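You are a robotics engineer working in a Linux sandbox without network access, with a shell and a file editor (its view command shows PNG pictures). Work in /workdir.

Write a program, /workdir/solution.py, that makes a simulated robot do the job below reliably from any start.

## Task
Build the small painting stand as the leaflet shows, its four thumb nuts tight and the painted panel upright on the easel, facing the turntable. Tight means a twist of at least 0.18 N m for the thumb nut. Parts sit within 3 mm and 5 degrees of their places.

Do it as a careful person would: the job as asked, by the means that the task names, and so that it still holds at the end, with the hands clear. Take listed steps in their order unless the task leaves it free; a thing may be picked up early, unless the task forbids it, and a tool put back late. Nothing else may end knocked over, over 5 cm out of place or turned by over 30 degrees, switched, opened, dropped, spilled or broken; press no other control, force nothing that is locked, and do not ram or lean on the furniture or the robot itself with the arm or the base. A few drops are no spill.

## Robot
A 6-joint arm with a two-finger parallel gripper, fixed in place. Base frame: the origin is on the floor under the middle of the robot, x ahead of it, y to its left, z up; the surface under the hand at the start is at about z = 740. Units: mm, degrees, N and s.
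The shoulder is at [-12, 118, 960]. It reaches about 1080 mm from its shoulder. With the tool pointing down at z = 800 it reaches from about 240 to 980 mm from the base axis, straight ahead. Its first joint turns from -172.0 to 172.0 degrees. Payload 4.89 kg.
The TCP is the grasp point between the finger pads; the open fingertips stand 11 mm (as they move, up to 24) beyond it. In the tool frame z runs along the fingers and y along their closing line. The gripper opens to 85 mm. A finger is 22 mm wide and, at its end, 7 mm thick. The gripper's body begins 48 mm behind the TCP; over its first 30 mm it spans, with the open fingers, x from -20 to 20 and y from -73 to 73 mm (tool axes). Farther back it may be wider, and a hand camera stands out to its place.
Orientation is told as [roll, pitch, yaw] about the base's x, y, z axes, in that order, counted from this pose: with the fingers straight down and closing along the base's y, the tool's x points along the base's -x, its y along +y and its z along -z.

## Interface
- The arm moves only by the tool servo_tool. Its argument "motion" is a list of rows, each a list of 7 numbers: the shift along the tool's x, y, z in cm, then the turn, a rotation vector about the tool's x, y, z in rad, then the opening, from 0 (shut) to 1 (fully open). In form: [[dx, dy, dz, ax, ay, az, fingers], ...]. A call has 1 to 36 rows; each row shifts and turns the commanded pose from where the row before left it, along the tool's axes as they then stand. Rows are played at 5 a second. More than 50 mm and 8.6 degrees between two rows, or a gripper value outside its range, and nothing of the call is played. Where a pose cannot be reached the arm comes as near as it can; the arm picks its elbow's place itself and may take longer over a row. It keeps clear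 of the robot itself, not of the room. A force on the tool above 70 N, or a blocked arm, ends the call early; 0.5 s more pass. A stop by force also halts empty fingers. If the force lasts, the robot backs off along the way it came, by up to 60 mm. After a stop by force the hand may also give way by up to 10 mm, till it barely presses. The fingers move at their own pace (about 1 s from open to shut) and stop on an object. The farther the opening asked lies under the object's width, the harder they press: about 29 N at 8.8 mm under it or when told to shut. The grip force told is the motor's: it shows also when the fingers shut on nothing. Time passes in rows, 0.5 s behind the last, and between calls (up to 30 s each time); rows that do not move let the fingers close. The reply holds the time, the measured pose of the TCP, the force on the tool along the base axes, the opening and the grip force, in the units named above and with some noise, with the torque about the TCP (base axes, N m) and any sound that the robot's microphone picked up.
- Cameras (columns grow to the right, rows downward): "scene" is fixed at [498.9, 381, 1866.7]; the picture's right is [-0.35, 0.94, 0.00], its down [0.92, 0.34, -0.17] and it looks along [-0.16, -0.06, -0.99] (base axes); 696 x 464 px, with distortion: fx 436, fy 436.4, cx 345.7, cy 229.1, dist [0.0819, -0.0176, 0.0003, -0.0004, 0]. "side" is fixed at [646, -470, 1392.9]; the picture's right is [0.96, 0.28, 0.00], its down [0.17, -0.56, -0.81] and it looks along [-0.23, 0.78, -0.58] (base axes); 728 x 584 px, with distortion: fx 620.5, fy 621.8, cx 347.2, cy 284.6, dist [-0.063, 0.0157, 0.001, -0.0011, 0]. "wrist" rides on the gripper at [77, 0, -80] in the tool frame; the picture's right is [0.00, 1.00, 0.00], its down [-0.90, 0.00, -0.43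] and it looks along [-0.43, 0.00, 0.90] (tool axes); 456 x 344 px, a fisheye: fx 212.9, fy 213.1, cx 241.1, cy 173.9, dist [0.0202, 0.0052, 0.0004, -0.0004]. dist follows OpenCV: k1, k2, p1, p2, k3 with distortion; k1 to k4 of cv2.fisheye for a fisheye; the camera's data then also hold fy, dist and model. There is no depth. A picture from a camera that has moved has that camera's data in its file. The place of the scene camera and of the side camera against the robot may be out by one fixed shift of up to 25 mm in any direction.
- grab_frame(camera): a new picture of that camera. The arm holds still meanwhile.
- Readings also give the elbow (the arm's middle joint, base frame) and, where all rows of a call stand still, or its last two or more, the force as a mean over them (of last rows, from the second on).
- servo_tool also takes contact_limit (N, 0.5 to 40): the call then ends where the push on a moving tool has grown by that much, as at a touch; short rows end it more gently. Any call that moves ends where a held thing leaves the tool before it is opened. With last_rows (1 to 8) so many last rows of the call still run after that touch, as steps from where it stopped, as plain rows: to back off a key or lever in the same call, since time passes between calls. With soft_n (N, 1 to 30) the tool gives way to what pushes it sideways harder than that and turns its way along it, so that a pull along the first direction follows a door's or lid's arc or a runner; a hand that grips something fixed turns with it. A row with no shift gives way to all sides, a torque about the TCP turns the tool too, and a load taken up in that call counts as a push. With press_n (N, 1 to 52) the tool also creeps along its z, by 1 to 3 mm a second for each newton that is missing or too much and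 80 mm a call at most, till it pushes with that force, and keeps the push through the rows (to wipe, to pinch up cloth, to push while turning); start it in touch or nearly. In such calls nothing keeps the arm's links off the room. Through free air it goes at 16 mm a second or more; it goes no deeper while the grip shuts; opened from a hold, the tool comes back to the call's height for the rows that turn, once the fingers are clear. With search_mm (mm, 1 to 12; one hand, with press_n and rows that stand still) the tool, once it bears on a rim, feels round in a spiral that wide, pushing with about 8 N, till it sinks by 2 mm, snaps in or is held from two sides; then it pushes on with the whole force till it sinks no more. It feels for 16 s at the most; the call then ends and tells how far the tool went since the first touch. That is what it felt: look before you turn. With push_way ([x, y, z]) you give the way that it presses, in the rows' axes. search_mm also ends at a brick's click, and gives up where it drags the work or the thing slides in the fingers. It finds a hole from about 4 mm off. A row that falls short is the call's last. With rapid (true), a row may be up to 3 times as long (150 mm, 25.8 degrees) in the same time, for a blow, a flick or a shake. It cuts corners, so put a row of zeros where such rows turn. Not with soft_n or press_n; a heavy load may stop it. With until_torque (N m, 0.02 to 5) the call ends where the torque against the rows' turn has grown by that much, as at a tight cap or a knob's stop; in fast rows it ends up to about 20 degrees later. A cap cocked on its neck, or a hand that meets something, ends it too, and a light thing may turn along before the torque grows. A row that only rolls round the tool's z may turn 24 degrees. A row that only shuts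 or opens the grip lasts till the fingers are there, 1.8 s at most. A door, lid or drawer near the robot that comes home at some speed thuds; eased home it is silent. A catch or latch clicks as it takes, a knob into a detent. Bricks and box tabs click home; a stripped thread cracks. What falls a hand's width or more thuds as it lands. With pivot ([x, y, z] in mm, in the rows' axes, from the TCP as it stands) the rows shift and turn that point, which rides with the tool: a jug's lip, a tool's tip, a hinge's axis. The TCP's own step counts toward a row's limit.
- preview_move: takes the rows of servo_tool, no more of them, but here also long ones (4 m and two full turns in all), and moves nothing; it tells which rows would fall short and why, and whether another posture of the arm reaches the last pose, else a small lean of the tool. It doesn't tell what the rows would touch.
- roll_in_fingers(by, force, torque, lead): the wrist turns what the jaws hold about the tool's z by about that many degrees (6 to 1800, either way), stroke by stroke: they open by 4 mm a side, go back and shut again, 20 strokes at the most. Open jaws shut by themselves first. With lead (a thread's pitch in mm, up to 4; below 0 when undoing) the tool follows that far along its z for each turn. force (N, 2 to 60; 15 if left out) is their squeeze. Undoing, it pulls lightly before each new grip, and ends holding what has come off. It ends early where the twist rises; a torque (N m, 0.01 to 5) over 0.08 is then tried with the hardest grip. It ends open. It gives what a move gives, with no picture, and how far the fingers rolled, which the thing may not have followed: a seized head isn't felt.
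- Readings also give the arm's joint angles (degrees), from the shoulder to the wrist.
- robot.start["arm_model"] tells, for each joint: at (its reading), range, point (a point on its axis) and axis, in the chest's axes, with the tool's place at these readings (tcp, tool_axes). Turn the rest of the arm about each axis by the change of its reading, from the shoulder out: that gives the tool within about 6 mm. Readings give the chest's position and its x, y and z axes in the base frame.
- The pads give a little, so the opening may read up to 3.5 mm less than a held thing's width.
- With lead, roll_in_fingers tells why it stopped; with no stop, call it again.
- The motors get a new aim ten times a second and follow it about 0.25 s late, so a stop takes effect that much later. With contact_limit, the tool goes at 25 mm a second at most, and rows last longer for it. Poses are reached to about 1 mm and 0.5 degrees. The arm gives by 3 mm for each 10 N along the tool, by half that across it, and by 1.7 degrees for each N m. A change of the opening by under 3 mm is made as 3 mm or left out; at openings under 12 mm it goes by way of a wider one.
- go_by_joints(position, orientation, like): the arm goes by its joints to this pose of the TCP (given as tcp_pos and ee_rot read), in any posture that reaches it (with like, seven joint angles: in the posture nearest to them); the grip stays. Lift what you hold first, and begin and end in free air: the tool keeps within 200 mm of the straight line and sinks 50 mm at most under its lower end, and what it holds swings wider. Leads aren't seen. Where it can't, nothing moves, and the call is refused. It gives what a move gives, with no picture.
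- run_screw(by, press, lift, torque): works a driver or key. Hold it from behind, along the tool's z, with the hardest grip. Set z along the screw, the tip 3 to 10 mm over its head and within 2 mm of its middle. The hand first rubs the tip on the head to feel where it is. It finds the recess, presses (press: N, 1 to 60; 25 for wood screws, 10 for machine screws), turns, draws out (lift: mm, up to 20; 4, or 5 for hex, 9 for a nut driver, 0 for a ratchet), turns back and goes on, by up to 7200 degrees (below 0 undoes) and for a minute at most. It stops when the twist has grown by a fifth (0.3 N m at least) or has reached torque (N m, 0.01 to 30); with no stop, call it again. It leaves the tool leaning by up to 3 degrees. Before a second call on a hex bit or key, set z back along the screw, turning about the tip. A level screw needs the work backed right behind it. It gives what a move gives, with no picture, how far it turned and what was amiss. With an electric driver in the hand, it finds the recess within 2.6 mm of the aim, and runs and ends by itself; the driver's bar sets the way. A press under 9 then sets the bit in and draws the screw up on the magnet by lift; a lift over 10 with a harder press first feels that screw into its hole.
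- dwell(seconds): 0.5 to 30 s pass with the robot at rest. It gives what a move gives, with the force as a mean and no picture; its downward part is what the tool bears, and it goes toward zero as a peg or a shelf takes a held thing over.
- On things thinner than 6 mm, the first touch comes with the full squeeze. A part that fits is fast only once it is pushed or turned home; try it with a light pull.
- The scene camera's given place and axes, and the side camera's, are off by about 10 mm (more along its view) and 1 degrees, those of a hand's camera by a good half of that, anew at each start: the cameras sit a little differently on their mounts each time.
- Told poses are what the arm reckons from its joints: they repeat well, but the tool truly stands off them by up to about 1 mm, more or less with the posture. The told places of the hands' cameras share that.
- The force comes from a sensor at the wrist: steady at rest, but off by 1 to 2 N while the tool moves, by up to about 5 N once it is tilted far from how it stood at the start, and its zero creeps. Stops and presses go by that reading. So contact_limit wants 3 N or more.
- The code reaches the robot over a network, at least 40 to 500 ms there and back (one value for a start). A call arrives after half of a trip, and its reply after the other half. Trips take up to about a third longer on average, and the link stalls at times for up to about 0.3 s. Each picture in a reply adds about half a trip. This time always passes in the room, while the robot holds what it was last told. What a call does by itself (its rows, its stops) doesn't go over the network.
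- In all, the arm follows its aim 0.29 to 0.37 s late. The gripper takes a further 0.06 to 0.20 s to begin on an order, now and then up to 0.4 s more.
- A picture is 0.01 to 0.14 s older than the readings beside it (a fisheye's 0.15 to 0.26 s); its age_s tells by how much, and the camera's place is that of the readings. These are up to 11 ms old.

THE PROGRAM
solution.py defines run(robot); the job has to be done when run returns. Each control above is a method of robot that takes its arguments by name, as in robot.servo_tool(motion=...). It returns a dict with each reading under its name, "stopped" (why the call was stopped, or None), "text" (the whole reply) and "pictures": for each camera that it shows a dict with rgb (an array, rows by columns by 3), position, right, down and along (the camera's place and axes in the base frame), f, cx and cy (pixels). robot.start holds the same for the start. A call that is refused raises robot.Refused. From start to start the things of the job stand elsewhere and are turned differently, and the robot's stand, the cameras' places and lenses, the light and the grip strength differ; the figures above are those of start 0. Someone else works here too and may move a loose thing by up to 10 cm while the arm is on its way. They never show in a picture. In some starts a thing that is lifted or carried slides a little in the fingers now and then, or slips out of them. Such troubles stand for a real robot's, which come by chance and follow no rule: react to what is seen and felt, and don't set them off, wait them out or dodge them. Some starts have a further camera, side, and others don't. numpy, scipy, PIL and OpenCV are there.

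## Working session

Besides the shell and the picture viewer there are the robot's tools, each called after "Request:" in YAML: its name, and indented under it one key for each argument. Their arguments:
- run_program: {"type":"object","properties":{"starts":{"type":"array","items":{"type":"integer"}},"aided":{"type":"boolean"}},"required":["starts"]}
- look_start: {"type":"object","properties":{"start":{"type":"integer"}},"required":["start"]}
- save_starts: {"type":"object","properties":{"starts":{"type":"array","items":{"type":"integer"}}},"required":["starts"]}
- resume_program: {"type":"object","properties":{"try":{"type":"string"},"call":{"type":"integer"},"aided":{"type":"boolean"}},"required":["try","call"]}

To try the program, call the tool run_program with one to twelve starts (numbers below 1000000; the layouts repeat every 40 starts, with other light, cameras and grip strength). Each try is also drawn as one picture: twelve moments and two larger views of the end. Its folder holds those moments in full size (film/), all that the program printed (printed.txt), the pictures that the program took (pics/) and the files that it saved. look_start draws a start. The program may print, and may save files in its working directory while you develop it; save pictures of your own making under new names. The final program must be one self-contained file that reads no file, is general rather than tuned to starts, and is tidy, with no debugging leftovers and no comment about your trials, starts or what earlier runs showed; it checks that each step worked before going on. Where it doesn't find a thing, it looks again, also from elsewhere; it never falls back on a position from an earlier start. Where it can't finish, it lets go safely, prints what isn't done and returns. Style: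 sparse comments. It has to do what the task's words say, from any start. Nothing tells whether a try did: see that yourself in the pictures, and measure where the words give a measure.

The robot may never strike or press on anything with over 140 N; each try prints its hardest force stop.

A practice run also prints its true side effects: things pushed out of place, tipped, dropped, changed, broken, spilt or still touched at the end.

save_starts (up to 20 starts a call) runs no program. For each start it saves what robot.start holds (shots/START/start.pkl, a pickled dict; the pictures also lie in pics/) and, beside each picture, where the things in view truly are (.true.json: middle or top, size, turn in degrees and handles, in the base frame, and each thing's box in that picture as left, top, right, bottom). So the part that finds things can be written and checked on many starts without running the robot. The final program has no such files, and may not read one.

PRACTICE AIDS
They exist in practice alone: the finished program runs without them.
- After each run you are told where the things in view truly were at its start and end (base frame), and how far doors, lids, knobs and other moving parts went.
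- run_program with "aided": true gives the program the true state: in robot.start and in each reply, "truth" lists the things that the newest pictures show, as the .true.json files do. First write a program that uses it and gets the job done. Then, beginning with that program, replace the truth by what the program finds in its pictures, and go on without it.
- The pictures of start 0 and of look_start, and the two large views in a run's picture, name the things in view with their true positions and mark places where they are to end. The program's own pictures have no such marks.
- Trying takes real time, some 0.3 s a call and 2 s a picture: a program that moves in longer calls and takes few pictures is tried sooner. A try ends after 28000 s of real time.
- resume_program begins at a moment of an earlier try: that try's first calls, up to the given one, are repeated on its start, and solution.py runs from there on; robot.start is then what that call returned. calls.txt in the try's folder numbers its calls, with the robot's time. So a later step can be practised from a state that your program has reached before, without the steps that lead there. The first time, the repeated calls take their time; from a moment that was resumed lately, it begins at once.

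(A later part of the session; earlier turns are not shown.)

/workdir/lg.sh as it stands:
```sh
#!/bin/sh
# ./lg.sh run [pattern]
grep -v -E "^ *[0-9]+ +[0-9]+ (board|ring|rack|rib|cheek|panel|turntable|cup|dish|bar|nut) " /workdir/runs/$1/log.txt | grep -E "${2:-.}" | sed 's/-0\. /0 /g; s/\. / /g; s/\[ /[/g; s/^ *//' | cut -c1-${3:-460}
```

Request:
run_program:
  starts: [15,21]
  aided: true

```text
start 15: the program ran to its end; ended at 273 s after 142 calls; force stops 0; side effects: none; picture: runs/020_start15/film.png
truly, at the start (base frame, mm): steel base plate middle [595.0, 41.0, 772.0], turned -163.0 degrees; truss rib middle [385.0, -133.0, 768.0], turned -90.0 degrees; truss rib middle [386.0, -173.0, 768.0], turned -90.0 degrees; deck plate middle [496.0, 298.0, 758.0], turned -88.0 degrees; ring arm middle [504.0, -346.0, 757.0], turned -86.0 degrees; easel cheek middle [392.0, -213.0, 812.0], turned -90.0 degrees; easel cheek middle [392.0, -253.0, 812.0], turned -90.0 degrees; cross bar middle [380.0, -71.0, 751.0], turned 31.0 degrees; cross bar middle [658.0, -276.0, 751.0], turned 102.0 degrees; small turntable middle [457.0, 461.0, 754.0], turned -94.0 degrees; rinse cup middle [626.0, 450.0, 778.0], turned -97.0 degrees; palette dish middle [699.0, 277.0, 749.0], turned -120.0 degrees; painted panel middle [586.0, -192.0, 834.0], turned -90.0 degrees; thumb nut middle [356.0, 171.0, 748.0], turned -139.0 degrees; thumb nut middle [644.0, 359.0, 748.0], turned 105.0 degrees; thumb nut middle [286.0, 479.0, 753.0], turned 93.0 degrees
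truly, at the end (base frame, mm): steel base plate middle [595.0, 41.0, 772.0], turned -163.0 degrees; truss rib middle [528.0, 21.0, 761.0], turned -163.0 degrees; truss rib middle [661.0, 61.0, 761.0], turned 17.0 degrees; deck plate middle [595.0, 40.0, 781.0], turned -163.0 degrees; ring arm middle [498.0, 11.0, 788.0], turned -163.0 degrees; easel cheek middle [392.0, -213.0, 812.0], turned -90.0 degrees; easel cheek middle [392.0, -253.0, 812.0], turned -90.0 degrees; cross bar middle [380.0, -71.0, 751.0], turned 31.0 degrees; cross bar middle [658.0, -276.0, 751.0], turned 102.0 degrees; small turntable middle [457.0, 461.0, 754.0], turned -94.0 degrees; rinse cup middle [626.0, 450.0, 778.0], turned -97.0 degrees; palette dish middle [699.0, 277.0, 749.0], turned -120.0 degrees; painted panel middle [586.0, -193.0, 834.0], turned -90.0 degrees; thumb nut middle [553.0, -65.0, 806.0], turned -180.0 degrees; thumb nut middle [644.0, 359.0, 748.0], turned 105.0 degrees; thumb nut middle [286.0, 479.0, 753.0], turned 93.0 degrees
trouble 4 there is no room to turn it

start 21: the program ran to its end; ended at 276 s after 132 calls; force stops 0; side effects: none; picture: runs/020_start21/film.png
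truly, at the start (base frame, mm): steel base plate middle [506.0, 508.0, 772.0], turned 69.0 degrees; truss rib middle [513.0, 261.0, 768.0], turned -44.0 degrees; truss rib middle [542.0, 233.0, 768.0], turned -44.0 degrees; deck plate middle [296.0, 631.0, 758.0], turned -45.0 degrees; ring arm middle [781.0, 196.0, 757.0], turned -43.0 degrees; easel cheek middle [575.0, 210.0, 812.0], turned -44.0 degrees; easel cheek middle [604.0, 182.0, 812.0], turned -44.0 degrees; cross bar middle [707.0, 397.0, 751.0], turned -44.0 degrees; cross bar middle [663.0, 331.0, 762.0], turned -44.0 degrees; small turntable middle [141.0, 707.0, 754.0], turned -50.0 degrees; rinse cup middle [274.0, 870.0, 766.0], turned 75.0 degrees; palette dish middle [362.0, 837.0, 749.0], turned 42.0 degrees; painted panel middle [695.0, 364.0, 834.0], turned -44.0 degrees; thumb nut middle [92.0, 623.0, 760.0], turned -26.0 degrees; thumb nut middle [60.0, 563.0, 748.0], turned -176.0 degrees; thumb nut middle [183.0, 767.0, 760.0], turned 92.0 degrees
truly, at the end (base frame, mm): steel base plate middle [506.0, 508.0, 772.0], turned 69.0 degrees; truss rib middle [530.0, 574.0, 761.0], turned -111.0 degrees; truss rib middle [480.0, 443.0, 761.0], turned -111.0 degrees; deck plate middle [506.0, 508.0, 781.0], turned 69.0 degrees; ring arm middle [543.0, 603.0, 788.0], turned 69.0 degrees; easel cheek middle [574.0, 211.0, 812.0], turned -44.0 degrees; easel cheek middle [603.0, 183.0, 812.0], turned -44.0 degrees; cross bar middle [707.0, 397.0, 751.0], turned -44.0 degrees; cross bar middle [663.0, 332.0, 762.0], turned -44.0 degrees; small turntable middle [141.0, 707.0, 754.0], turned -50.0 degrees; rinse cup middle [274.0, 870.0, 766.0], turned 75.0 degrees; palette dish middle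 [362.0, 837.0, 749.0], turned 42.0 degrees; painted panel middle [694.0, 364.0, 834.0], turned -44.0 degrees; thumb nut middle [92.0, 623.0, 760.0], turned -26.0 degrees; thumb nut middle [60.0, 563.0, 748.0], turned -176.0 degrees; thumb nut middle [183.0, 767.0, 760.0], turned 92.0 degrees
trouble 4 it is not to be found
```

```bash
cd /workdir; ./lg.sh 020_start21 "told" | sed -n '1,4p;20,23p'; ./lg.sh 020_start21 "hold|down|search|TROUB|STEP|TIGHT" 200; ./lg.sh 020_start15 "hold|down|search|TROUB|STEP|TIGHT" 200
```

```text
3     5 told [-2.3 0.2 0.2 0 -0.1 0 ]
5     8 told [-0.4 0.1 -0.1 0 0 0 ]
7    10 told [-0.3 -0.2 -0.5 -0.1 0 0 ]
9    12 told [-0.3 -0.6 0.2 0 0 0 ]
56   132 told [0.2 1.2 1.3 -0.1 0 0 ]
59   136 told [0.5 1.1 0.7 -0.1 0.1 0 ]
68   149 told [1.4 0 -0.1 0 0.1 0 ]
74   164 told [1.5 0.2 -0.3 0.1 0 0 ]
27    45 STEP 0 rib
43   105 hold <[530.8 578.9 770.2 -1 -0.2 68.9] d[1.5 -0.1 0.1 0 -1.1 0 ] e0.96 c0.01 s0.48 n69>
45   109 down True 4.79 [1.3 0.4 4.8 0 0.1 0.1] [-0.6 0.7 1 ] [-0.1 -0.1 0 ]
46   116 search the tool went since the first touch: [-1.1, -3.5, -5.5] stopped in row 10: it sank and bears again, or is held from two sides; the commanded pose is now the measured one -1.21 [-2.1 -0
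50   120 STEP 1 rib
68   149 hold <[481.3 447 770.8 -0.2 -0.1 69 ] d[1.1 0.3 0.6 0.2 -0.2 0.3] e0.86 c0.01 s0.44 n44>
70   153 down True 4.18 [-0.1 -0.1 4.3 -0.2 0 -0.1] [-0.5 -0.4 0.7] [0.1 -0.1 0 ]
71   162 search the tool went since the first touch: [0.0, -0.8, -4.9] stopped in row 10: it sank and bears again, or is held from two sides; the commanded pose is now the measured one -0.32 [-1.6 -0.
75   166 STEP 2 deck
93   194 hold <[508.4 510.4 827.5 -0.2 -0.2 69 ] d[0.8 0.7 0.1 0.2 0.1 -0.1] e0.91 c0.72 s0.82 n268>
95   198 down True 26.14 [0.4 0.4 26.1 -0.1 -0.4 -0.1] [-0.3 0.1 -2.4] [0.1 -0.1 0 ]
96   206 search the tool went since the first touch: [-1.6, -2.1, -25.9] stopped in row 10: it sank and bears again, or is held from two sides; the commanded pose is now the measured one -0.45 [-2.4 1
100   210 STEP 3 ring
118   251 hold <[532.7 575.3 824.7 0.3 -0.4 68.9] d[0.8 0.5 0 0.1 -0.2 0 ] e0.79 c0.43 s0.61 n179>
120   257 down True 0.98 [-0.5 0.2 1 0.1 0.1 0 ] [-1 0.1 1.1] [0 -0.1 0 ]
124   261 STEP 4 nut
132   276 TROUBLE it is not to be found
23    36 STEP 0 rib
39    98 hold <[527.5 18.8 770.6 -1.4 0.2 -162.9] d[0.8 -0.7 -0.7 0 1.2 -0.2] e1.00 c0.10 s0.55 n53>
41   102 down True 4.75 [-0.2 0.6 4.8 -0.1 0.1 0.1] [0.2 0 0.3] [0 0.1 0 ]
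42   106 search the tool went since the first touch: [-1.2, 1.5, -5.3] stopped in row 10: it sank and bears again, or is held from two sides; the commanded pose is now the measured one -0.65 [0.7 -1.3
46   110 STEP 1 rib
64   142 hold <[662 58.6 771.3 0.9 0.1 16.7] d[0 -0.5 -0.5 0 0.6 -0.2] e1.00 c0.07 s0.54 n70>
66   145 down True 5.45 [0.5 0.2 5.6 0.2 -0.1 0 ] [0.1 0.3 0.1] [0 0 -0.]
67   150 search the tool went since the first touch: [-2.3, 2.3, -5.0] stopped in row 10: it sank and bears again, or is held from two sides; the commanded pose is now the measured one 0.04 [-0.9 2.5 
71   154 STEP 2 deck
89   182 hold <[594.5 38.1 825.8 -0.1 0 -163.3] d[0.7 -0.5 -0.1 -0.1 0.1 0 ] e0.96 c0.90 s0.93 n224>
91   190 down True -0.07 [-0.1 -0.4 -0.1 0 0 0 ] [0.2 0 -2.8] [0 0 -0.]
95   194 STEP 3 ring
113   224 hold <[529.2 17.1 824.5 -0.3 0 -162.9] d[0 -0.4 -0.6 0 0.1 -0.2] e0.84 c0.50 s0.67 n179>
115   227 down True 19.29 [-0.4 -0.3 19.3 -0.1 0.1 -0.1] [0 -0.1 0.2] [0 0 -0.]
116   231 search the tool went since the first touch: [-1.5, 0.1, -18.9] stopped in row 10: it sank and bears again, or is held from two sides; the commanded pose is now the measured one 0.38 [0.8 -1.
120   235 STEP 4 nut
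138   267 hold <[555 -69.7 816.6 -1 -0.3 77 ] d[-1.3 -0.4 0.8 0 -1 0 ] e0.92 c0.54 s0.73 n46>
140   271 down True [0.1 0.3 -0.4 -0.1 0.2 0 ] [0 0.6 0 ]
142   273 TROUBLE there is no room to turn it
```

```bash
cd /workdir && wc -l src/* && cat build.sh go.sh lg.sh tmp/harness.py
```

```text
  231 src/a_geom.py
   11 src/a_zdebug.py
   45 src/b_parts.py
   46 src/base0.py
   94 src/c_hand.py
   42 src/cam0.py
  243 src/d_vision.py
   71 src/e_scan.py
   60 src/f_room.py
  157 src/g_arm.py
  158 src/h_survey.py
  187 src/i_grips.py
   13 src/j_steps.py
  175 src/k_work.py
  123 src/m_job.py
 1656 total
#!/bin/sh
# ./build.sh [extra file]  -> solution.py
cd /workdir
cat src/[a-y]_*.py $1 > solution.py
python3 -m py_compile solution.py
#!/bin/sh
# ./go.sh FROM UPTO [extra]
cd /workdir
( echo "FROM,UPTO=$1,$2"; cat tmp/harness.py $3 ) > tmp/h.py
./build.sh tmp/h.py
#!/bin/sh
# ./lg.sh run [pattern]
grep -v -E "^ *[0-9]+ +[0-9]+ (board|ring|rack|rib|cheek|panel|turntable|cup|dish|bar|nut) " /workdir/runs/$1/log.txt | grep -E "${2:-.}" | sed 's/-0\. /0 /g; s/\. / /g; s/\[ /[/g; s/^ *//' | cut -c1-${3:-460}
import pickle,glob,os,traceback
def save(b,name):
    m=b.arm.mount
    pickle.dump(dict(things=[(t.kind,t.pose,[k for k,s in enumerate(STEPS) if s is t.seat]) for t in b.room.things],table=b.room.table,spots=b.room.spots,
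      mount=(m.told,m.fix,m.doubt,m.gain),aim=b.arm.aim,opening=b.arm.opening,call=CLOCK[1],held=b.room.things.index(b.held) if b.held else None,hold=b.hold),open(name,'wb'))
def load(b,name):
    d=pickle.load(open(name,'rb')); m=b.arm.mount; m.told,m.fix,m.doubt,m.gain=d['mount']
    b.room.table,b.room.spots,b.arm.aim,b.arm.opening=d['table'],d['spots'],d['aim'],d['opening']
    for k,T,s in d['things']: b.room.add(k,T).seat=STEPS[s[0]] if s else None
    if d['held'] is not None: b.held,b.hold=b.room.things[d['held']],d['hold']
    CLOCK[1]=d['call']; b.arm.pictures=20
class Spy:
    def __init__(s,r): s.r=r; s.start=r.start; s.Refused=r.Refused
    def __getattr__(s,n):
        def f(**k):
            o=getattr(s.r,n)(**k); CLOCK[1]+=1; CLOCK[0]=o.get('time',CLOCK[0]); return o
        return f
def run(robot):
    b=Builder(Spy(robot))
    if FROM: load(b,f'/workdir/runs/{FROM[0]}/ck{FROM[1]}.pkl')
    else: b.survey(); save(b,'ck0.pkl'); note('CK',0)
    for k in range(FROM[1] if FROM else 0,UPTO):
        note('STEP',k,STEPS[k].kind)
        try:
            if k==8: b.tighten(); b.arm.feel(); save(b,'ck8t.pkl'); note('CK8t'); r=robot.grab_frame(camera='scene'); open('truth.txt','w').write(str(r.get('truth')))
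            b.fit_part(STEPS[k])
        except Trouble as e: note('TROUBLE',e); print('trouble',k,e); break
        b.arm.feel(); save(b,f'ck{k+1}.pkl'); note('CK',k+1,'cpu',time.process_time())
```

```bash
cd /workdir && cat src/a_geom.py src/a_zdebug.py src/b_parts.py src/c_hand.py
```

```text
"""Builds the small painting stand: finds each part with the hand camera, fits it and checks it."""
import collections
import functools
import itertools

import cv2
import numpy as np
from scipy.spatial.transform import Rotation

cv2.setNumThreads(1)
X, Y, Z = np.eye(3)
SAME = np.eye(4)


# ---------------------------------------------------------------- geometry

def unit(v):
    return v / (np.linalg.norm(v, axis=-1, keepdims=True) + 1e-12)


def turn(axis, degrees):
    return cv2.Rodrigues(np.asarray(axis, float) * np.radians(degrees))[0]


def pose(p=(0, 0, 0), R=None):
    T = SAME.copy()
    T[:3, 3] = p
    if R is not None:
        T[:3, :3] = R
    return T


def level(x, y, z, yaw=0.0):
    return pose((x, y, z), turn(Z, yaw))


def inv(T):
    return pose(-T[:3, :3].T @ T[:3, 3], T[:3, :3].T)


def apply(T, P):
    return np.asarray(P, float) @ T[..., :3, :3].swapaxes(-1, -2) + (T[:, None, :3, 3] if T.ndim > 2 else T[:3, 3])


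def shifted(T, d):
    return pose(T[:3, 3] + d, T[:3, :3])


def from_twist(v):
    return pose(v[:3], turn(v[3:6], 1))


def to_twist(T):
    return np.r_[T[:3, 3], Rotation.from_matrix(T[:3, :3]).as_rotvec(degrees=True)]


def between(A, B, s):
    return A @ from_twist(to_twist(inv(A) @ B) * s)


def angle(a, b):
    return np.degrees(np.arccos(np.clip(unit(a) @ unit(b), -1, 1)))


def wrap(degrees):
    return (degrees + 180) % 360 - 180


def heading(v):
    return np.degrees(np.arctan2(v[1], v[0]))


def aligning(a, b):
    """The smallest rotation that takes direction a to direction b."""
    axis = np.cross(a, b)
    if np.linalg.norm(axis) < 1e-6:
        axis = np.cross(a, X if abs(a[0]) < 0.9 else Y)
    return turn(unit(axis), angle(a, b))


def levelled(T):
    return pose(T[:3, 3], aligning(T[:3, 2], Z) @ T[:3, :3])


def rectangle(x, y, hx, hy):
    return [(x - hx, y - hy), (x + hx, y - hy), (x + hx, y + hy), (x - hx, y + hy)]


def arc(x, y, r, start=0, end=360):
    count = int(abs(end - start) / 360 * max(16, 2 * r)) + 1
    a = np.radians(np.linspace(start, end, count, endpoint=abs(end - start) < 360))
    return list(zip(x + r * np.cos(a), y + r * np.sin(a)))


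def rounded(hx, hy, r):
    return (arc(hx - r, hy - r, r, 0, 90) + arc(r - hx, hy - r, r, 90, 180)
            + arc(r - hx, r - hy, r, 180, 270) + arc(hx - r, r - hy, r, 270, 360))


def ray_span(origins, rays, low, high):
    """Where rays enter and leave a box, as fractions of their length."""
    safe = np.where(np.abs(rays) < 1e-9, 1e-9, rays)
    a, b = (low - origins) / safe, (high - origins) / safe
    enter, leave = np.moveaxis(np.minimum(a, b), -1, 0), np.moveaxis(np.maximum(a, b), -1, 0)
    return functools.reduce(np.maximum, enter, 0), functools.reduce(np.minimum, leave, 1)


# ---------------------------------------------------------------- solids

class Section:
    """Signed distance to a flat outline with holes."""

    def __init__(self, loops):
        outline = np.array(loops[0], float)
        self.cell = max(0.25, np.ptp(outline, axis=0).max() / 600)
        self.low, self.high = outline.min(0) - 12, outline.max(0) + 12
        mask = np.zeros(((self.high - self.low) / self.cell).astype(int)[::-1] + 2, np.uint8)
        cv2.fillPoly(mask, [np.round((np.array(l) - self.low) / self.cell).astype(np.int32) for l in loops], 1)
        self.grid = self.cell * (cv2.distanceTransform(1 - mask, cv2.DIST_L2, 5)
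                                 - cv2.distanceTransform(mask, cv2.DIST_L2, 5) + mask)

    def distance(self, q):
        near = np.clip(q, self.low, self.high)
        i = np.round((near - self.low) / self.cell).astype(int)
        return self.grid[i[..., 1], i[..., 0]] + np.linalg.norm(q - near, axis=-1)


class Solid:
    """Edges carry a point, a tangent and the normals of the two faces that meet there."""
    round = False
    face_edges = False

    def finish(self, P, T, A, B):
        self.P, self.T, self.A, self.B = (np.vstack(v) for v in (P, T, A, B))
        self.low, self.high = self.P.min(0) - 0.2, self.P.max(0) + 0.2
        self.middle = (self.low + self.high) / 2
        self.radius = np.linalg.norm(self.P - self.middle, axis=1).max()

    def edges(self, eye, outline=False):
        """Edge points facing the eye, their tangents and the way out of the solid."""
        a, b = (((eye - self.P) * N).sum(1) > 0 for N in (self.A, self.B))
        keep = a & self.main if self.face_edges and not outline else a != b
        return self.P[keep], self.T[keep], np.where(a[:, None], self.B, self.A)[keep]

    def hides(self, P, eye):
        rays = eye - P
        start, end = ray_span(P, rays, self.low, self.high)
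        hit = end > start
        if not hit.any():
            return hit
        s = start[hit, None] + (end - start)[hit, None] * np.arange(0.02, 1, 0.04)
        hit[hit] = (self.distance(P[hit, None] + s[..., None] * rays[hit, None]) < -0.4).any(1)
        return hit


class Plate(Solid):
    """An outline with holes, drawn out from w0 to w1; axes names where its u, v and w point."""

    def __init__(self, loops, w0, w1, axes=(X, Y, Z), face_edges=False, step=2.5):
        self.section, self.axes = Section(loops), np.array(axes)
        self.mid, self.half, self.face_edges = (w0 + w1) / 2, (w1 - w0) / 2, face_edges
        P, T, A, B, main = [], [], [], [], []

        def add(points, t, a, b, on_face):
            for store, v in zip((P, T, A, B), (points, t, a, b)):
                store.append(np.broadcast_to(v, points.shape) @ self.axes)
            main.extend([on_face] * len(points))

        for k, loop in enumerate(loops):
            loop = np.array(loop, float)
            if (cv2.contourArea(loop.astype(np.float32), True) > 0) != (k == 0):
                loop = loop[::-1]
            loop = np.c_[loop, np.zeros(len(loop))]
            sides = np.roll(loop, -1, 0) - loop
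            normals = np.cross(unit(sides), Z)
            for i, (p, side) in enumerate(zip(loop, sides)):
                count = max(1, round(np.linalg.norm(side) / step))
                line = p + side * (np.arange(count)[:, None] + 0.5) / count
                add(line + w1 * Z, unit(side), Z, normals[i], True)
                add(line + w0 * Z, unit(side), -Z, normals[i], True)
                if np.cross(normals[i - 1], normals[i])[2] > 0.5:
                    across = np.linspace(w0, w1, max(7, int((w1 - w0) / step)))[1:-1, None]
                    add(p + across * Z, Z, normals[i - 1], normals[i], False)
        self.main = np.array(main)
        self.finish(P, T, A, B)

    def distance(self, P):
        q = P @ self.axes.T
        a, b = self.section.distance(q[..., :2]), np.abs(q[..., 2] - self.mid) - self.half
        return np.minimum(np.maximum(a, b), 0) + np.hypot(np.maximum(a, 0), np.maximum(b, 0))


class Turned(Solid):
    """A profile of (radius, height) points, counter-clockwise, turned about z."""
    round = True

    def __init__(self, profile):
        self.section = Section([[(r or -9, z) for r, z in profile]])
        self.profile = np.array(profile, float)
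        sides = unit(np.roll(self.profile, -1, 0) - self.profile)
        self.normals = np.c_[sides[:, 1], -sides[:, 0]]
        P, T, A, B = [], [], [], []
        for (r, z), n, m in zip(self.profile, np.roll(self.normals, 1, 0), self.normals):
            if r > 0 and n[0] * m[1] - n[1] * m[0] > 0.1:
                out = np.array([(x, y, 0) for x, y in arc(0, 0, 3 * r)]) / (3 * r)
                out = out[::1 if r < 14 else 2]
                P.append(r * out + z * Z)
                T.append(np.cross(Z, out))
                A.append(n[0] * out + n[1] * Z)
                B.append(m[0] * out + m[1] * Z)
        self.finish(P, T, A, B)

    def edges(self, eye, outline=False):
        found = [super().edges(eye)]
        reach, way = np.hypot(*eye[:2]) + 1e-9, np.arctan2(eye[1], eye[0])
        for p, q, n in zip(self.profile, np.roll(self.profile, -1, 0), self.normals):
            cos = (p[0] * n[0] - (eye[2] - p[1]) * n[1]) / (reach * n[0]) if n[0] > 0.3 else 1
            if abs(cos) < 1:
                count = max(1, int(np.linalg.norm(q - p) / 2))
                line = p + (q - p) * (np.arange(count)[:, None] + 0.5) / count
                for a in way + np.arccos(cos) * np.array([1, -1]):
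                    frame = np.array([(np.cos(a), np.sin(a), 0), Z])
                    found.append([line @ frame] + [np.tile(v @ frame, (count, 1)) for v in (unit(q - p), n)])
        return [np.vstack(v) for v in zip(*found)]

    def distance(self, P):
        return self.section.distance(np.stack([np.hypot(P[..., 0], P[..., 1]), P[..., 2]], -1))


def block(hx, hy, z0, z1, x=0, y=0):
    return Plate([rectangle(x, y, hx, hy)], z0, z1, face_edges=True, step=5)
import time  #D
np.set_printoptions(suppress=True, precision=1, linewidth=200)  #D
CLOCK = [0.0, 0]  #D
def P6(T): return np.r_[T[:3, 3], Rotation.from_matrix(T[:3, :3]).as_euler('xyz', degrees=True)].round(1)  #D
def show(v):  #D
    if hasattr(v, 'matches'): return f'<{P6(v.pose)} d{v.change.round(1)} e{v.edge:.2f} c{v.colour:.2f} s{v.score:.2f} n{v.count}>'  #D
    if isinstance(v, np.ndarray) and v.shape == (4, 4): return str(P6(v))  #D
    return f'{v:.2f}' if isinstance(v, float) else ' '.join(str(v).split())  #D
def note(*a):  #D
    with open('log.txt', 'a') as f: f.write(f'{CLOCK[1]:3d} {CLOCK[0]:5.0f} ' + ' '.join(' '.join(show(v).split()) for v in a) + '\n')  #D
def said(r): return ' '.join(l for l in r['text'].split('\n') if not l.startswith(('time','tcp_','ee_','wrist_','gripper_','finger_','joint','elbow','chest','mean f')))[:330]  #D


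# ---------------------------------------------------------------- the kit
# The stand's frame lies on top of the base plate, with its front towards -y.

CORNERS = [(sx * 70, sy * 90) for sx in (1, -1) for sy in (1, -1)]
RIB_TOP, DECK_TOP, RING_TOP, STUD_TOP = 26, 34, 40, 53
CHEEK_Y, EASEL_LEAN = 62.0, 12.4

RIB_OUTLINE = [(-72, 0), (-60, 0), (-60, -3.5), (-58.5, -5), (-31.5, -5), (-30, -3.5), (-30, 0), (30, 0),
               (30, -3.5), (31.5, -5), (58.5, -5), (60, -3.5), (60, 0), (72, 0), (72, 26), (-72, 26)]
CHEEK_OUTLINE = [(-40, 0), (-17, 0), (-17, -11), (-16, -12), (22, -12), (23, -11), (23, 0), (40, 0), (40, 48),
                 (34, 48), (32.2, 46), (32.2, 38), (25.6, 38), (25.6, 46), (23.8, 48), (21, 48), (21, 120),
                 (15.6, 120), (13.8, 118), (13.8, 110), (7.2, 110), (7.2, 118), (5.4, 120), (0, 120), (-24.2, 10),
                 (-29.5, 10), (-30.7, 24), (-33.9, 27), (-40, 24)]
BAR_OUTLINE = [(-62, 0), (-53.5, 0), (-51.3, 4), (-51.3, 10), (-44.7, 10), (-44.7, 4), (-42.5, 0), (42.5, 0),
               (44.7, 4), (44.7, 10), (51.3, 10), (51.3, 4), (53.5, 0), (62, 0), (62, 22), (-62, 22)]
RING_OUTLINE = ([(-16, -102), (15, -102), (15, -66), (18, -63), (22, -62)] + arc(46, -40, 32, -132, 132)
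                + [(20, -18), (15, -14), (15, 13), (19, 16)] + arc(40, 40, 26, -128, 128)
                + [(19, 63), (15, 67), (15, 102), (-16, 102)])

SHAPES = {
    'base': Plate([rounded(85, 105, 6)] + [rectangle(x, y / 2, 3.3, 15.5) for x, y in CORNERS],
                  -8, 0, face_edges=True),
    'deck': Plate([rounded(85, 105, 6), arc(0, -58, 6.4)] + [arc(x, y, 4.6) for x, y in CORNERS]
                  + [rectangle(s * 26, 2, 14, 18) for s in (1, -1)]
                  + [rectangle(s * 48, 65, 3.3, 20.5) for s in (1, -1)], -8, 0, face_edges=True),
    'ring': Plate([RING_OUTLINE, arc(0, 90, 4.6), arc(0, -90, 4.6), arc(46, -40, 21.5), arc(40, 40, 15.4)],
                  -6, 0, face_edges=True),
    'rib': Plate([RIB_OUTLINE], -3, 3, (Y, Z, X)),
    'cheek': Plate([CHEEK_OUTLINE], -3, 3, (Y, Z, X)),
    'bar': Plate([BAR_OUTLINE], -3, 3, (X, Z, -Y)),
    'panel': Plate([rectangle(0, 89, 63.5, 89)], -2, 2, (X, Z, -Y)),
    'nut': Turned([(4, 0), (9, 0), (9, 4), (12.9, 4), (12.9, 16), (4, 16)]),
    'cup': Turned([(0, 0), (18, 0), (21, 4), (21, 26), (25, 26), (25, 52), (23, 52), (23, 28), (19, 28), (19, 4),
                   (0, 4)]),
    'dish': Turned([(0, 0), (13, 0), (15, 2), (15, 6), (26, 6), (26, 19), (23.5, 19), (23.5, 9), (0, 9)]),
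    'turntable': Turned([(0, 0), (4.8, 0), (6, 1.2), (6, 8), (27, 8), (27, 20), (0, 20)]),
    'stud': Turned([(0, 0), (4, 0), (4, STUD_TOP), (0, STUD_TOP)]),
    'rack': Plate([rectangle(0, 0, 78, 152)] + [rectangle(0, y, 62.5, 3.3) for y in (42, 82)], -18, 0,
                  face_edges=True, step=4),
    'board': Plate([rectangle(0, 0, 42, 162), arc(0, 0, 7)], -12, 0, face_edges=True, step=4),
    'leaflet': Plate([rectangle(0, 151.5, 220, 151.5)], -1, 1, (X, Z, -Y), step=8),
    'wall': Plate([rectangle(0, 50, 900, 50)], 0, 900, step=200),
}


# ---------------------------------------------------------------- the robot's own body

DOWN = np.diag([-1.0, 1.0, -1.0])
FULL_OPEN, WRIST = 85.0, 58.0
MAST = (24, 31, 42, 75, 90, 105, 130), (-45, -18, -15, -13, -7, -2, 6)  # how far the upper arm may lean back


def tip_reach(opening):
    return np.interp(opening, (0, 10, 25, 40, 54, 70, 85), (24.1, 24.3, 23.9, 22.6, 20.4, 16.4, 10.9))


def finger_boxes(opening):
    """The fingers and the palm as (low, high) boxes in the tool frame."""
    w, tip, spread = opening / 2, tip_reach(opening), opening / FULL_OPEN
    joint, knuckle = w + 23 + 8 * spread, 62 + 7 * spread
    side = [(8.5, w, w + 7.5, tip - 3, tip), (11, w, w + 7.5, tip - 8, tip - 3),
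            (11, w, w + 13.5, tip - 40, tip - 8), (17, w, joint, tip - 54, tip - 38)]
    for s in (0.25, 0.5, 0.75, 1):
        outer, z = joint + s * (knuckle - joint), tip - 46 - s * (42 + 14 * spread)
        side.append((19, max(0, w * (1 - s) - 8), outer, z - 10, z + 9))
    boxes = [((-x, y0, z0), (x, y1, z1)) for x, y0, y1, z0, z1 in side]
    boxes += [((-x, -y1, z0), (x, -y0, z1)) for x, y0, y1, z0, z1 in side]
    return np.array(boxes + [((-20, -50, -95), (20, 50, -48))], float)


def box_skin(low, high, step=6):
    axes = [np.linspace(a, b, int((b - a) / step) + 2) for a, b in zip(low, high)]
    P = np.stack(np.meshgrid(*axes), -1).reshape(-1, 3)
    return P[(np.isclose(P, low) | np.isclose(P, high)).any(1)]


HAND_BODY = np.vstack([box_skin((62, -21, -122), (104, 21, -73)), box_skin((35, -9, -135), (75, 9, -106)),
                       box_skin((-60, -25, -135), (-33, 25, -79)),
                       [(x, y, z) for x, y in arc(0, 0, 39) for z in range(-85, -200, -10)]])
HAND_SKINS = {}


def hand_skin(opening):
    key = round(opening)
    if key not in HAND_SKINS:
        HAND_SKINS[key] = np.vstack([box_skin(*box) for box in finger_boxes(key)] + [HAND_BODY])
    return HAND_SKINS[key]


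def tool_pose(tcp, yaw, lean=0.0):
    """The hand pointing down, its camera behind it as seen along yaw; lean swings the fingers forward."""
    return pose(tcp, turn(Z, yaw) @ turn(Y, -lean) @ DOWN)


class Linkage:
    """Joint angles and wrist places for a tool pose, in the posture that the arm starts in."""

    def __init__(self, start):
        model = start['arm_model']
        p = np.array(model['point'], float)
        side = np.array(model['axis'][1], float)
        self.foot = p[0] + start['chest position']
        self.upper, self.fore = (np.linalg.norm(d - (d @ side) * side) for d in (p[3] - p[1], p[4] - p[3]))
        self.offset, self.wrist_offset = (p[5] - p[0]) @ side, (p[5] - p[4]) @ side
        self.wrist = abs((p[6] - p[5]) @ model['axis'][5])
        self.hand = (np.array(model['tcp']) - p[5]) @ model['axis'][6]
        self.limits = np.array(model['range'], float)[[0, 1, 3, 4, 5, 6]]

    def solve(self, T, margin=4):
        """Returns (joint angles, points along the wrist and forearm), or None where out of reach."""
        along = T[:3, 2]
        w3 = T[:3, 3] - self.hand * along - self.foot
        radius = np.hypot(*w3[:2])
        if radius < self.offset + 60:
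            return None
        q1 = heading(w3) - np.degrees(np.arcsin(self.offset / radius))
        out, side = turn(Z, q1).T[:2]
        q5 = angle(side, along)
        axis = unit(np.cross(along, side))
        w2 = w3 - self.wrist * axis
        r, h = w2 @ out, w2[2]
        cos = (r * r + h * h - self.upper ** 2 - self.fore ** 2) / (2 * self.upper * self.fore)
        if not -1 < cos < np.cos(np.radians(14)) or not 22 < q5 < 158:
            return None
        q3 = np.arccos(cos)
        q2 = np.arctan2(r, h) - np.arctan2(self.fore * np.sin(q3), self.upper + self.fore * np.cos(q3))
        q4 = q2 + q3 + np.arctan2(axis[2], axis @ out)
        q6 = np.arctan2(np.cross(axis, -T[:3, 0]) @ along, axis @ -T[:3, 0])
        q = np.r_[q1, np.degrees([q2, q3, q4]), q5, np.degrees(q6)]
        if (q < self.limits[:, 0] + margin).any() or (q > self.limits[:, 1] - margin).any():
            return None
        if q[2] > 156 or q[1] < np.interp(q1, *MAST):
            return None
        w1 = w2 - self.wrist_offset * side
        elbow = self.upper * (np.sin(q2) * out + np.cos(q2) * Z)
        links = [w3, w3 - 30 * along, w2, w2 - 30 * axis, (w1 + w2) / 2, w1, w1 - 30 * side]
        return q, self.foot + np.array(links + [w1 + (elbow - w1) * s for s in (0.2, 0.4, 0.6)])
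```

```bash
cd /workdir && cat src/d_vision.py
```

```text
# ---------------------------------------------------------------- pictures

WOOD = np.array([215.0, 195.0, 155.0])
COLOURS = {'base': 'steel', 'deck': 'pale', 'ring': 'pale', 'rib': 'metal', 'cheek': 'metal', 'bar': 'blue',
           'panel': 'paint', 'nut': 'dark', 'turntable': 'dark', 'cup': 'red', 'dish': 'yellow', 'rack': 'brown',
           'board': 'brown', 'leaflet': 'pale'}


def ramp(value, low, high):
    return np.clip((value - low) / (high - low), 0, 1)


def wood_gain(rgb):
    """Per-channel gain that brings the table top to its usual colour, or None if little of it shows."""
    r, g, b = rgb[::2, ::2].reshape(-1, 3).T.astype(float) + 1
    wood = (g / r > 0.84) & (g / r < 1.01) & (b / g > 0.6) & (b / g < 0.93) & (g > 90) & (r < 254)
    return WOOD / np.median(np.c_[r, g, b][wood], axis=0) if wood.sum() > 600 else None


def colour_maps(rgb, gain):
    """How well each pixel fits each of the kit's colours, from 0 to 1."""
    r, g, b = np.moveaxis(cv2.GaussianBlur(rgb.astype(np.float32), (0, 0), 0.6) * gain + 4, -1, 0)
    burnt = ramp(rgb.min(-1).astype(np.float32), 235, 250)
    top, cool = np.maximum(np.maximum(r, g), b), b / r
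    grey = ramp(cool, 0.82, 0.96) * ramp(cool, 1.75, 1.5)
    maps = {'blue': ramp(b / np.maximum(r, g), 1.35, 1.8) * ramp(b, 45, 70),
            'red': ramp(r / g, 1.45, 1.9) * ramp(b / g, 0.6, 0.8),
            'yellow': ramp(g / b, 1.45, 1.9) * ramp(g / r, 0.7, 0.8) * ramp(g, 90, 130),
            'dark': ramp(top, 205, 150) * np.maximum(grey, ramp(top, 135, 95) * ramp(cool, 0.7, 0.88) * (cool < 1)),
            'steel': ramp(cool, 0.95, 1.1) * ramp(cool, 1.8, 1.55) * ramp(g, 205, 170) * ramp(g, 45, 65),
            'pale': np.maximum(grey * ramp(g, 145, 180), burnt),
            'metal': np.maximum(grey * ramp(g, 70, 100), burnt),
            'brown': ramp(g / r, 0.88, 0.84) * ramp(g / r, 0.55, 0.62) * ramp(b / g, 0.95, 0.88)}
    maps['paint'] = np.maximum.reduce([maps['blue'], maps['yellow'], maps['pale']])
    maps['wood'] = ramp(cool, 0.92, 0.84) * ramp(g / r, 0.83, 0.87) * ramp(g / b, 1.6, 1.45) * ramp(g, 80, 110)
    return {name: m.astype(np.float32) for name, m in maps.items()}


def sample(image, uv):
    uv = uv.astype(np.float32)
    return cv2.remap(image, uv[..., 0], uv[..., 1], cv2.INTER_LINEAR, borderMode=cv2.BORDER_REPLICATE)


class Mount:
    """What is known of the hand camera: its told place on the tool, the fix to that, the colour gain."""

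    def __init__(self, told):
        self.told, self.fix, self.doubt, self.gain = told, np.eye(4), 9.0, np.ones(3)


def camera_pose(picture):
    u, _, v = np.linalg.svd(np.array([picture[k] for k in ('right', 'down', 'along')], float).T)
    return pose(picture['position'], u @ v)


class View:
    """One picture of the hand's fisheye camera."""

    def __init__(self, picture, mount, opening):
        self.mount, self.fingers, self.rgb = mount, finger_boxes(opening), picture['rgb']
        self.told = camera_pose(picture)
        self.tool = self.told @ inv(mount.told)
        self.focal, self.centre = np.array([picture['f'], picture['fy']]), np.array([picture['cx'], picture['cy']])
        self.bend = np.r_[np.array(picture['dist'], float)[::-1], 1]
        gain = wood_gain(self.rgb)
        if gain is not None:
            mount.gain = gain
        self.maps = colour_maps(self.rgb, mount.gain)
        self.light = cv2.GaussianBlur((self.rgb.astype(np.float32) / 255) ** 2.2, (0, 0), 0.5)

    @property
    def camera(self):
        return self.told @ self.mount.fix

    def project(self, P, camera=None):
        camera = self.camera if camera is None else camera
        x, y, z = np.tensordot(camera[:3, :3].T, P - camera[:3, 3], (1, -1))
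        r = np.sqrt(x * x + y * y) + 1e-9
        t = np.arctan2(r, z)
        scale = t * np.polyval(self.bend, t * t) / r
        return np.stack([x * scale * self.focal[0] + self.centre[0], y * scale * self.focal[1] + self.centre[1]], -1)

    def ray(self, uv):
        m = (uv - self.centre) / self.focal
        r = t = np.linalg.norm(m, axis=-1, keepdims=True) + 1e-9
        for _ in range(6):
            t = r / np.polyval(self.bend, t * t)
        return np.concatenate([m / r * np.sin(t), np.cos(t)], -1) @ self.camera[:3, :3].T

    def shows(self, P, others=()):
        """Which points lie in the picture and aren't behind the fingers or the other (shape, pose) things."""
        uv, eye = self.project(P), self.camera[:3, 3]
        height, width = self.rgb.shape[:2]
        seen = ((uv > 3).all(1) & (uv[:, 0] < width - 4) & (uv[:, 1] < height - 4)
                & (np.linalg.norm(uv - self.centre, axis=1) < 1.08 * self.focal[0]))
        if not seen.any():
            return seen
        local, lens = apply(inv(self.tool), P), apply(inv(self.tool), eye)
        behind = seen & (local[:, 0] - lens[0] < (20 - lens[0]) / (35 - lens[2]) * (local[:, 2] - lens[2]))
        if behind.any():
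            low, high = self.fingers[:, 0] - self.mount.doubt, self.fingers[:, 1] + self.mount.doubt
            start, end = ray_span(local[behind, None], lens - local[behind, None], low, high)
            seen[behind] = ~(end > start).any(1)
        middle = P.mean(0)
        ray, spread = middle - eye, np.linalg.norm(P - middle, axis=1).max()
        for shape, T in others:
            offset = T[:3, :3] @ shape.middle + T[:3, 3] - eye
            offset -= ray * min(1, max(0, offset @ ray / (ray @ ray)))
            if offset @ offset < (spread + shape.radius) ** 2 and seen.any():
                seen[seen] = ~shape.hides(apply(inv(T), P[seen]), apply(inv(T), eye))
        return seen

    def clear(self):
        """Where the picture shows the room and not the hand, at a quarter of its size."""
        height, width = self.rgb.shape[:2]
        uv = np.dstack(np.meshgrid(np.arange(0, width + 3, 4.0), np.arange(0, height + 3, 4.0)))
        P = self.camera[:3, 3] + 400 * self.ray(uv)
        return self.shows(P.reshape(-1, 3)).reshape(uv.shape[:2]).astype(np.float32)

    def match(self, kind, T, reach, others=()):
        """Looks across each visible edge of the model for the edge in the picture, up to reach pixels away."""
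        shape, rough = SHAPES[kind], reach > 3
        P, along, out = shape.edges(apply(inv(T), self.camera[:3, 3]))
        seen = self.shows(apply(T, P), [(shape, T), *others])
        P, along, out = P[seen], along[seen], out[seen]
        if not len(P):
            return Matches(self, P, *np.zeros((2, 0, 2)), *np.zeros((3, 0)))
        uv, ahead, aside = self.project(apply(T, [P, P + 0.1 * along, P + 0.1 * out]))
        t = unit(ahead - uv)
        n = t[:, ::-1] * (-1, 1)
        n *= np.where(((aside - uv) * n).sum(1) < 0, -1, 1)[:, None]
        s = np.arange(-reach - 3, reach + 3.1, 0.5)
        line = uv[:, None] + s[:, None] * n[:, None]
        own = sample(self.maps[COLOURS[kind]], line)
        s = s[5:-5]
        step = (own[:, :-10] + own[:, 2:-8] + own[:, 3:-7] - own[:, 7:-3] - own[:, 8:-2] - own[:, 10:]) / 3
        if rough:
            strength = contrast = np.maximum(step, 0)
            rank = strength
        else:
            light = sum(sample(self.light, line + k * t[:, None]) for k in (-0.8, 0, 0.8))
            strength = np.linalg.norm(light[:, 6:-4] - light[:, 4:-6], axis=2)
            contrast = 2.5 * strength / (np.linalg.norm(light[:, 5:-5], axis=2) + 0.15)
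            rank = np.sqrt(contrast) * (0.4 + np.clip(step, -0.3, 1))
        peak = np.zeros_like(rank, bool)
        peak[:, 1:-1] = (strength[:, 1:-1] >= strength[:, 2:]) & (strength[:, 1:-1] > strength[:, :-2])
        k = np.argmax(peak * rank * np.exp(-0.5 * (s / (1.2 * reach)) ** 2), axis=1).clip(1, len(s) - 2)
        i = np.arange(len(k))
        a, b, c = strength[i, k - 1], strength[i, k], strength[i, k + 1]
        off = s[k] + 0.5 * np.clip(0.5 * (a - c) / np.minimum(a - 2 * b + c, -1e-6), -1, 1)
        weight = peak[i, k] * ramp(contrast[i, k], 0.12, 0.5)
        return Matches(self, P, uv + off[:, None] * n, n, weight, off, step[:, len(s) // 2])


class Matches:
    def __init__(self, view, P, uv, normal, weight, off, step):
        self.view, self.P, self.uv, self.normal = view, P, uv, normal
        self.weight, self.off, self.step = weight, off, step

    def errors(self, T, camera=None):
        return ((self.view.project(apply(T, self.P), camera) - self.uv) * self.normal).sum(-1)


def nudged(x):
    return x + 1e-3 * np.eye(len(x) + 1, len(x), -1)


def descend(errors, weight, x, sigma, scale):
    """A robust Gauss-Newton step from the errors at nudged(x); x is held towards zero with the spread sigma."""
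    hold = 1 / np.maximum(np.asarray(sigma, float), 1e-3) ** 2
    J, step = (errors[1:] - errors[0]).T / 1e-3, np.zeros(len(x))
    for _ in range(4):
        w = weight / (1 + ((errors[0] + J @ step) / scale) ** 2) / max(0.6, 1.5 * scale) ** 2
        step = -np.linalg.solve(J.T @ (J * w[:, None]) + np.diag(hold), J.T @ (w * errors[0]) + hold * x)
    return x + step


def agreement(matches):
    """The share of the model's edges that the pictures bear out, by sharp edges and by colour."""
    count = sum(len(m.P) for m in matches)
    if count < 8:
        return 0.0, 0.0
    return (sum((np.sqrt(m.weight) * ramp(np.abs(m.off), 1.3, 0.6)).sum() for m in matches) / count,
            sum(m.step.sum() for m in matches) / count)


class Fit:
    """Moves a model until its edges lie on those in the views; sigma is its freedom in the frame about."""

    def __init__(self, kind, T, views, sigma, reaches=(3, 2, 1.5), others=(), about=None):
        about = pose(apply(T, SHAPES[kind].middle)) if about is None else about
        rest, x = inv(about) @ T, np.zeros(6)

        def placed(v):
            return about @ from_twist(v) @ rest

        for reach in reaches if views else ():
            matches = [view.match(kind, placed(x), reach, others) for view in views]
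            poses = np.array([placed(v) for v in nudged(x)])
            x = descend(np.hstack([m.errors(poses) for m in matches]), np.hstack([m.weight for m in matches]), x,
                        sigma, reach / 4)
        self.kind, self.pose, self.change = kind, placed(x), x
        self.matches = [view.match(kind, self.pose, 1.5, others) for view in views]
        self.count = sum(len(m.P) for m in self.matches)
        self.edge, self.colour = agreement(self.matches)
        self.score = (self.edge + self.colour) / 2


def nearest(views, p, count):
    shown = [view for view in views if view.shows(p + 20 * np.r_[np.eye(3), -np.eye(3)]).any()]
    return sorted(shown, key=lambda view: np.linalg.norm(view.camera[:3, 3] - p))[:count]


def calibrate(mount, bodies, views):
    """Finds the camera's true place on the hand from level (kind, pose) bodies; returns their poses."""
    free = np.array([30, 30, 30, 0, 0, 10.0])

    def unpack(v):
        return from_twist(v[:6]), [T @ from_twist(v[6 * k + 6:6 * k + 12]) for k, (_, T) in enumerate(bodies)]

    def errors(v):
        fix, poses = unpack(v)
        return np.concatenate([m.errors(poses[k], m.view.told @ fix) for k, m in matches])

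    x, sigma = np.zeros(6 + 6 * len(bodies)), np.r_[[8] * 3, [0.8] * 3, np.tile(free, len(bodies))]
    matches = []
    for k, (kind, T) in enumerate(bodies):
        for view in nearest(views, T[:3, 3], 8):
            fit = Fit(kind, T, [view], (15, 15, 15, 1.5, 1.5, 5), (12, 8, 5, 3, 2))
            if fit.edge > 0.6:
                matches.append((k, fit.matches[0]))
    for scale, reach in ((5, 0), (2, 0), (0.7, 0), (0.5, 2.5), (0.4, 1.5)):
        if reach:
            mount.fix, poses = unpack(x)
            mount.doubt = 2.0
            matches = [(k, m.view.match(bodies[k][0], poses[k], reach)) for k, m in matches]
        x = descend(np.array([errors(v) for v in nudged(x)]), np.hstack([m.weight for _, m in matches]), x, sigma,
                    scale)
    mount.fix, poses = unpack(x)
    return poses, agreement([m for _, m in matches])[0]
```

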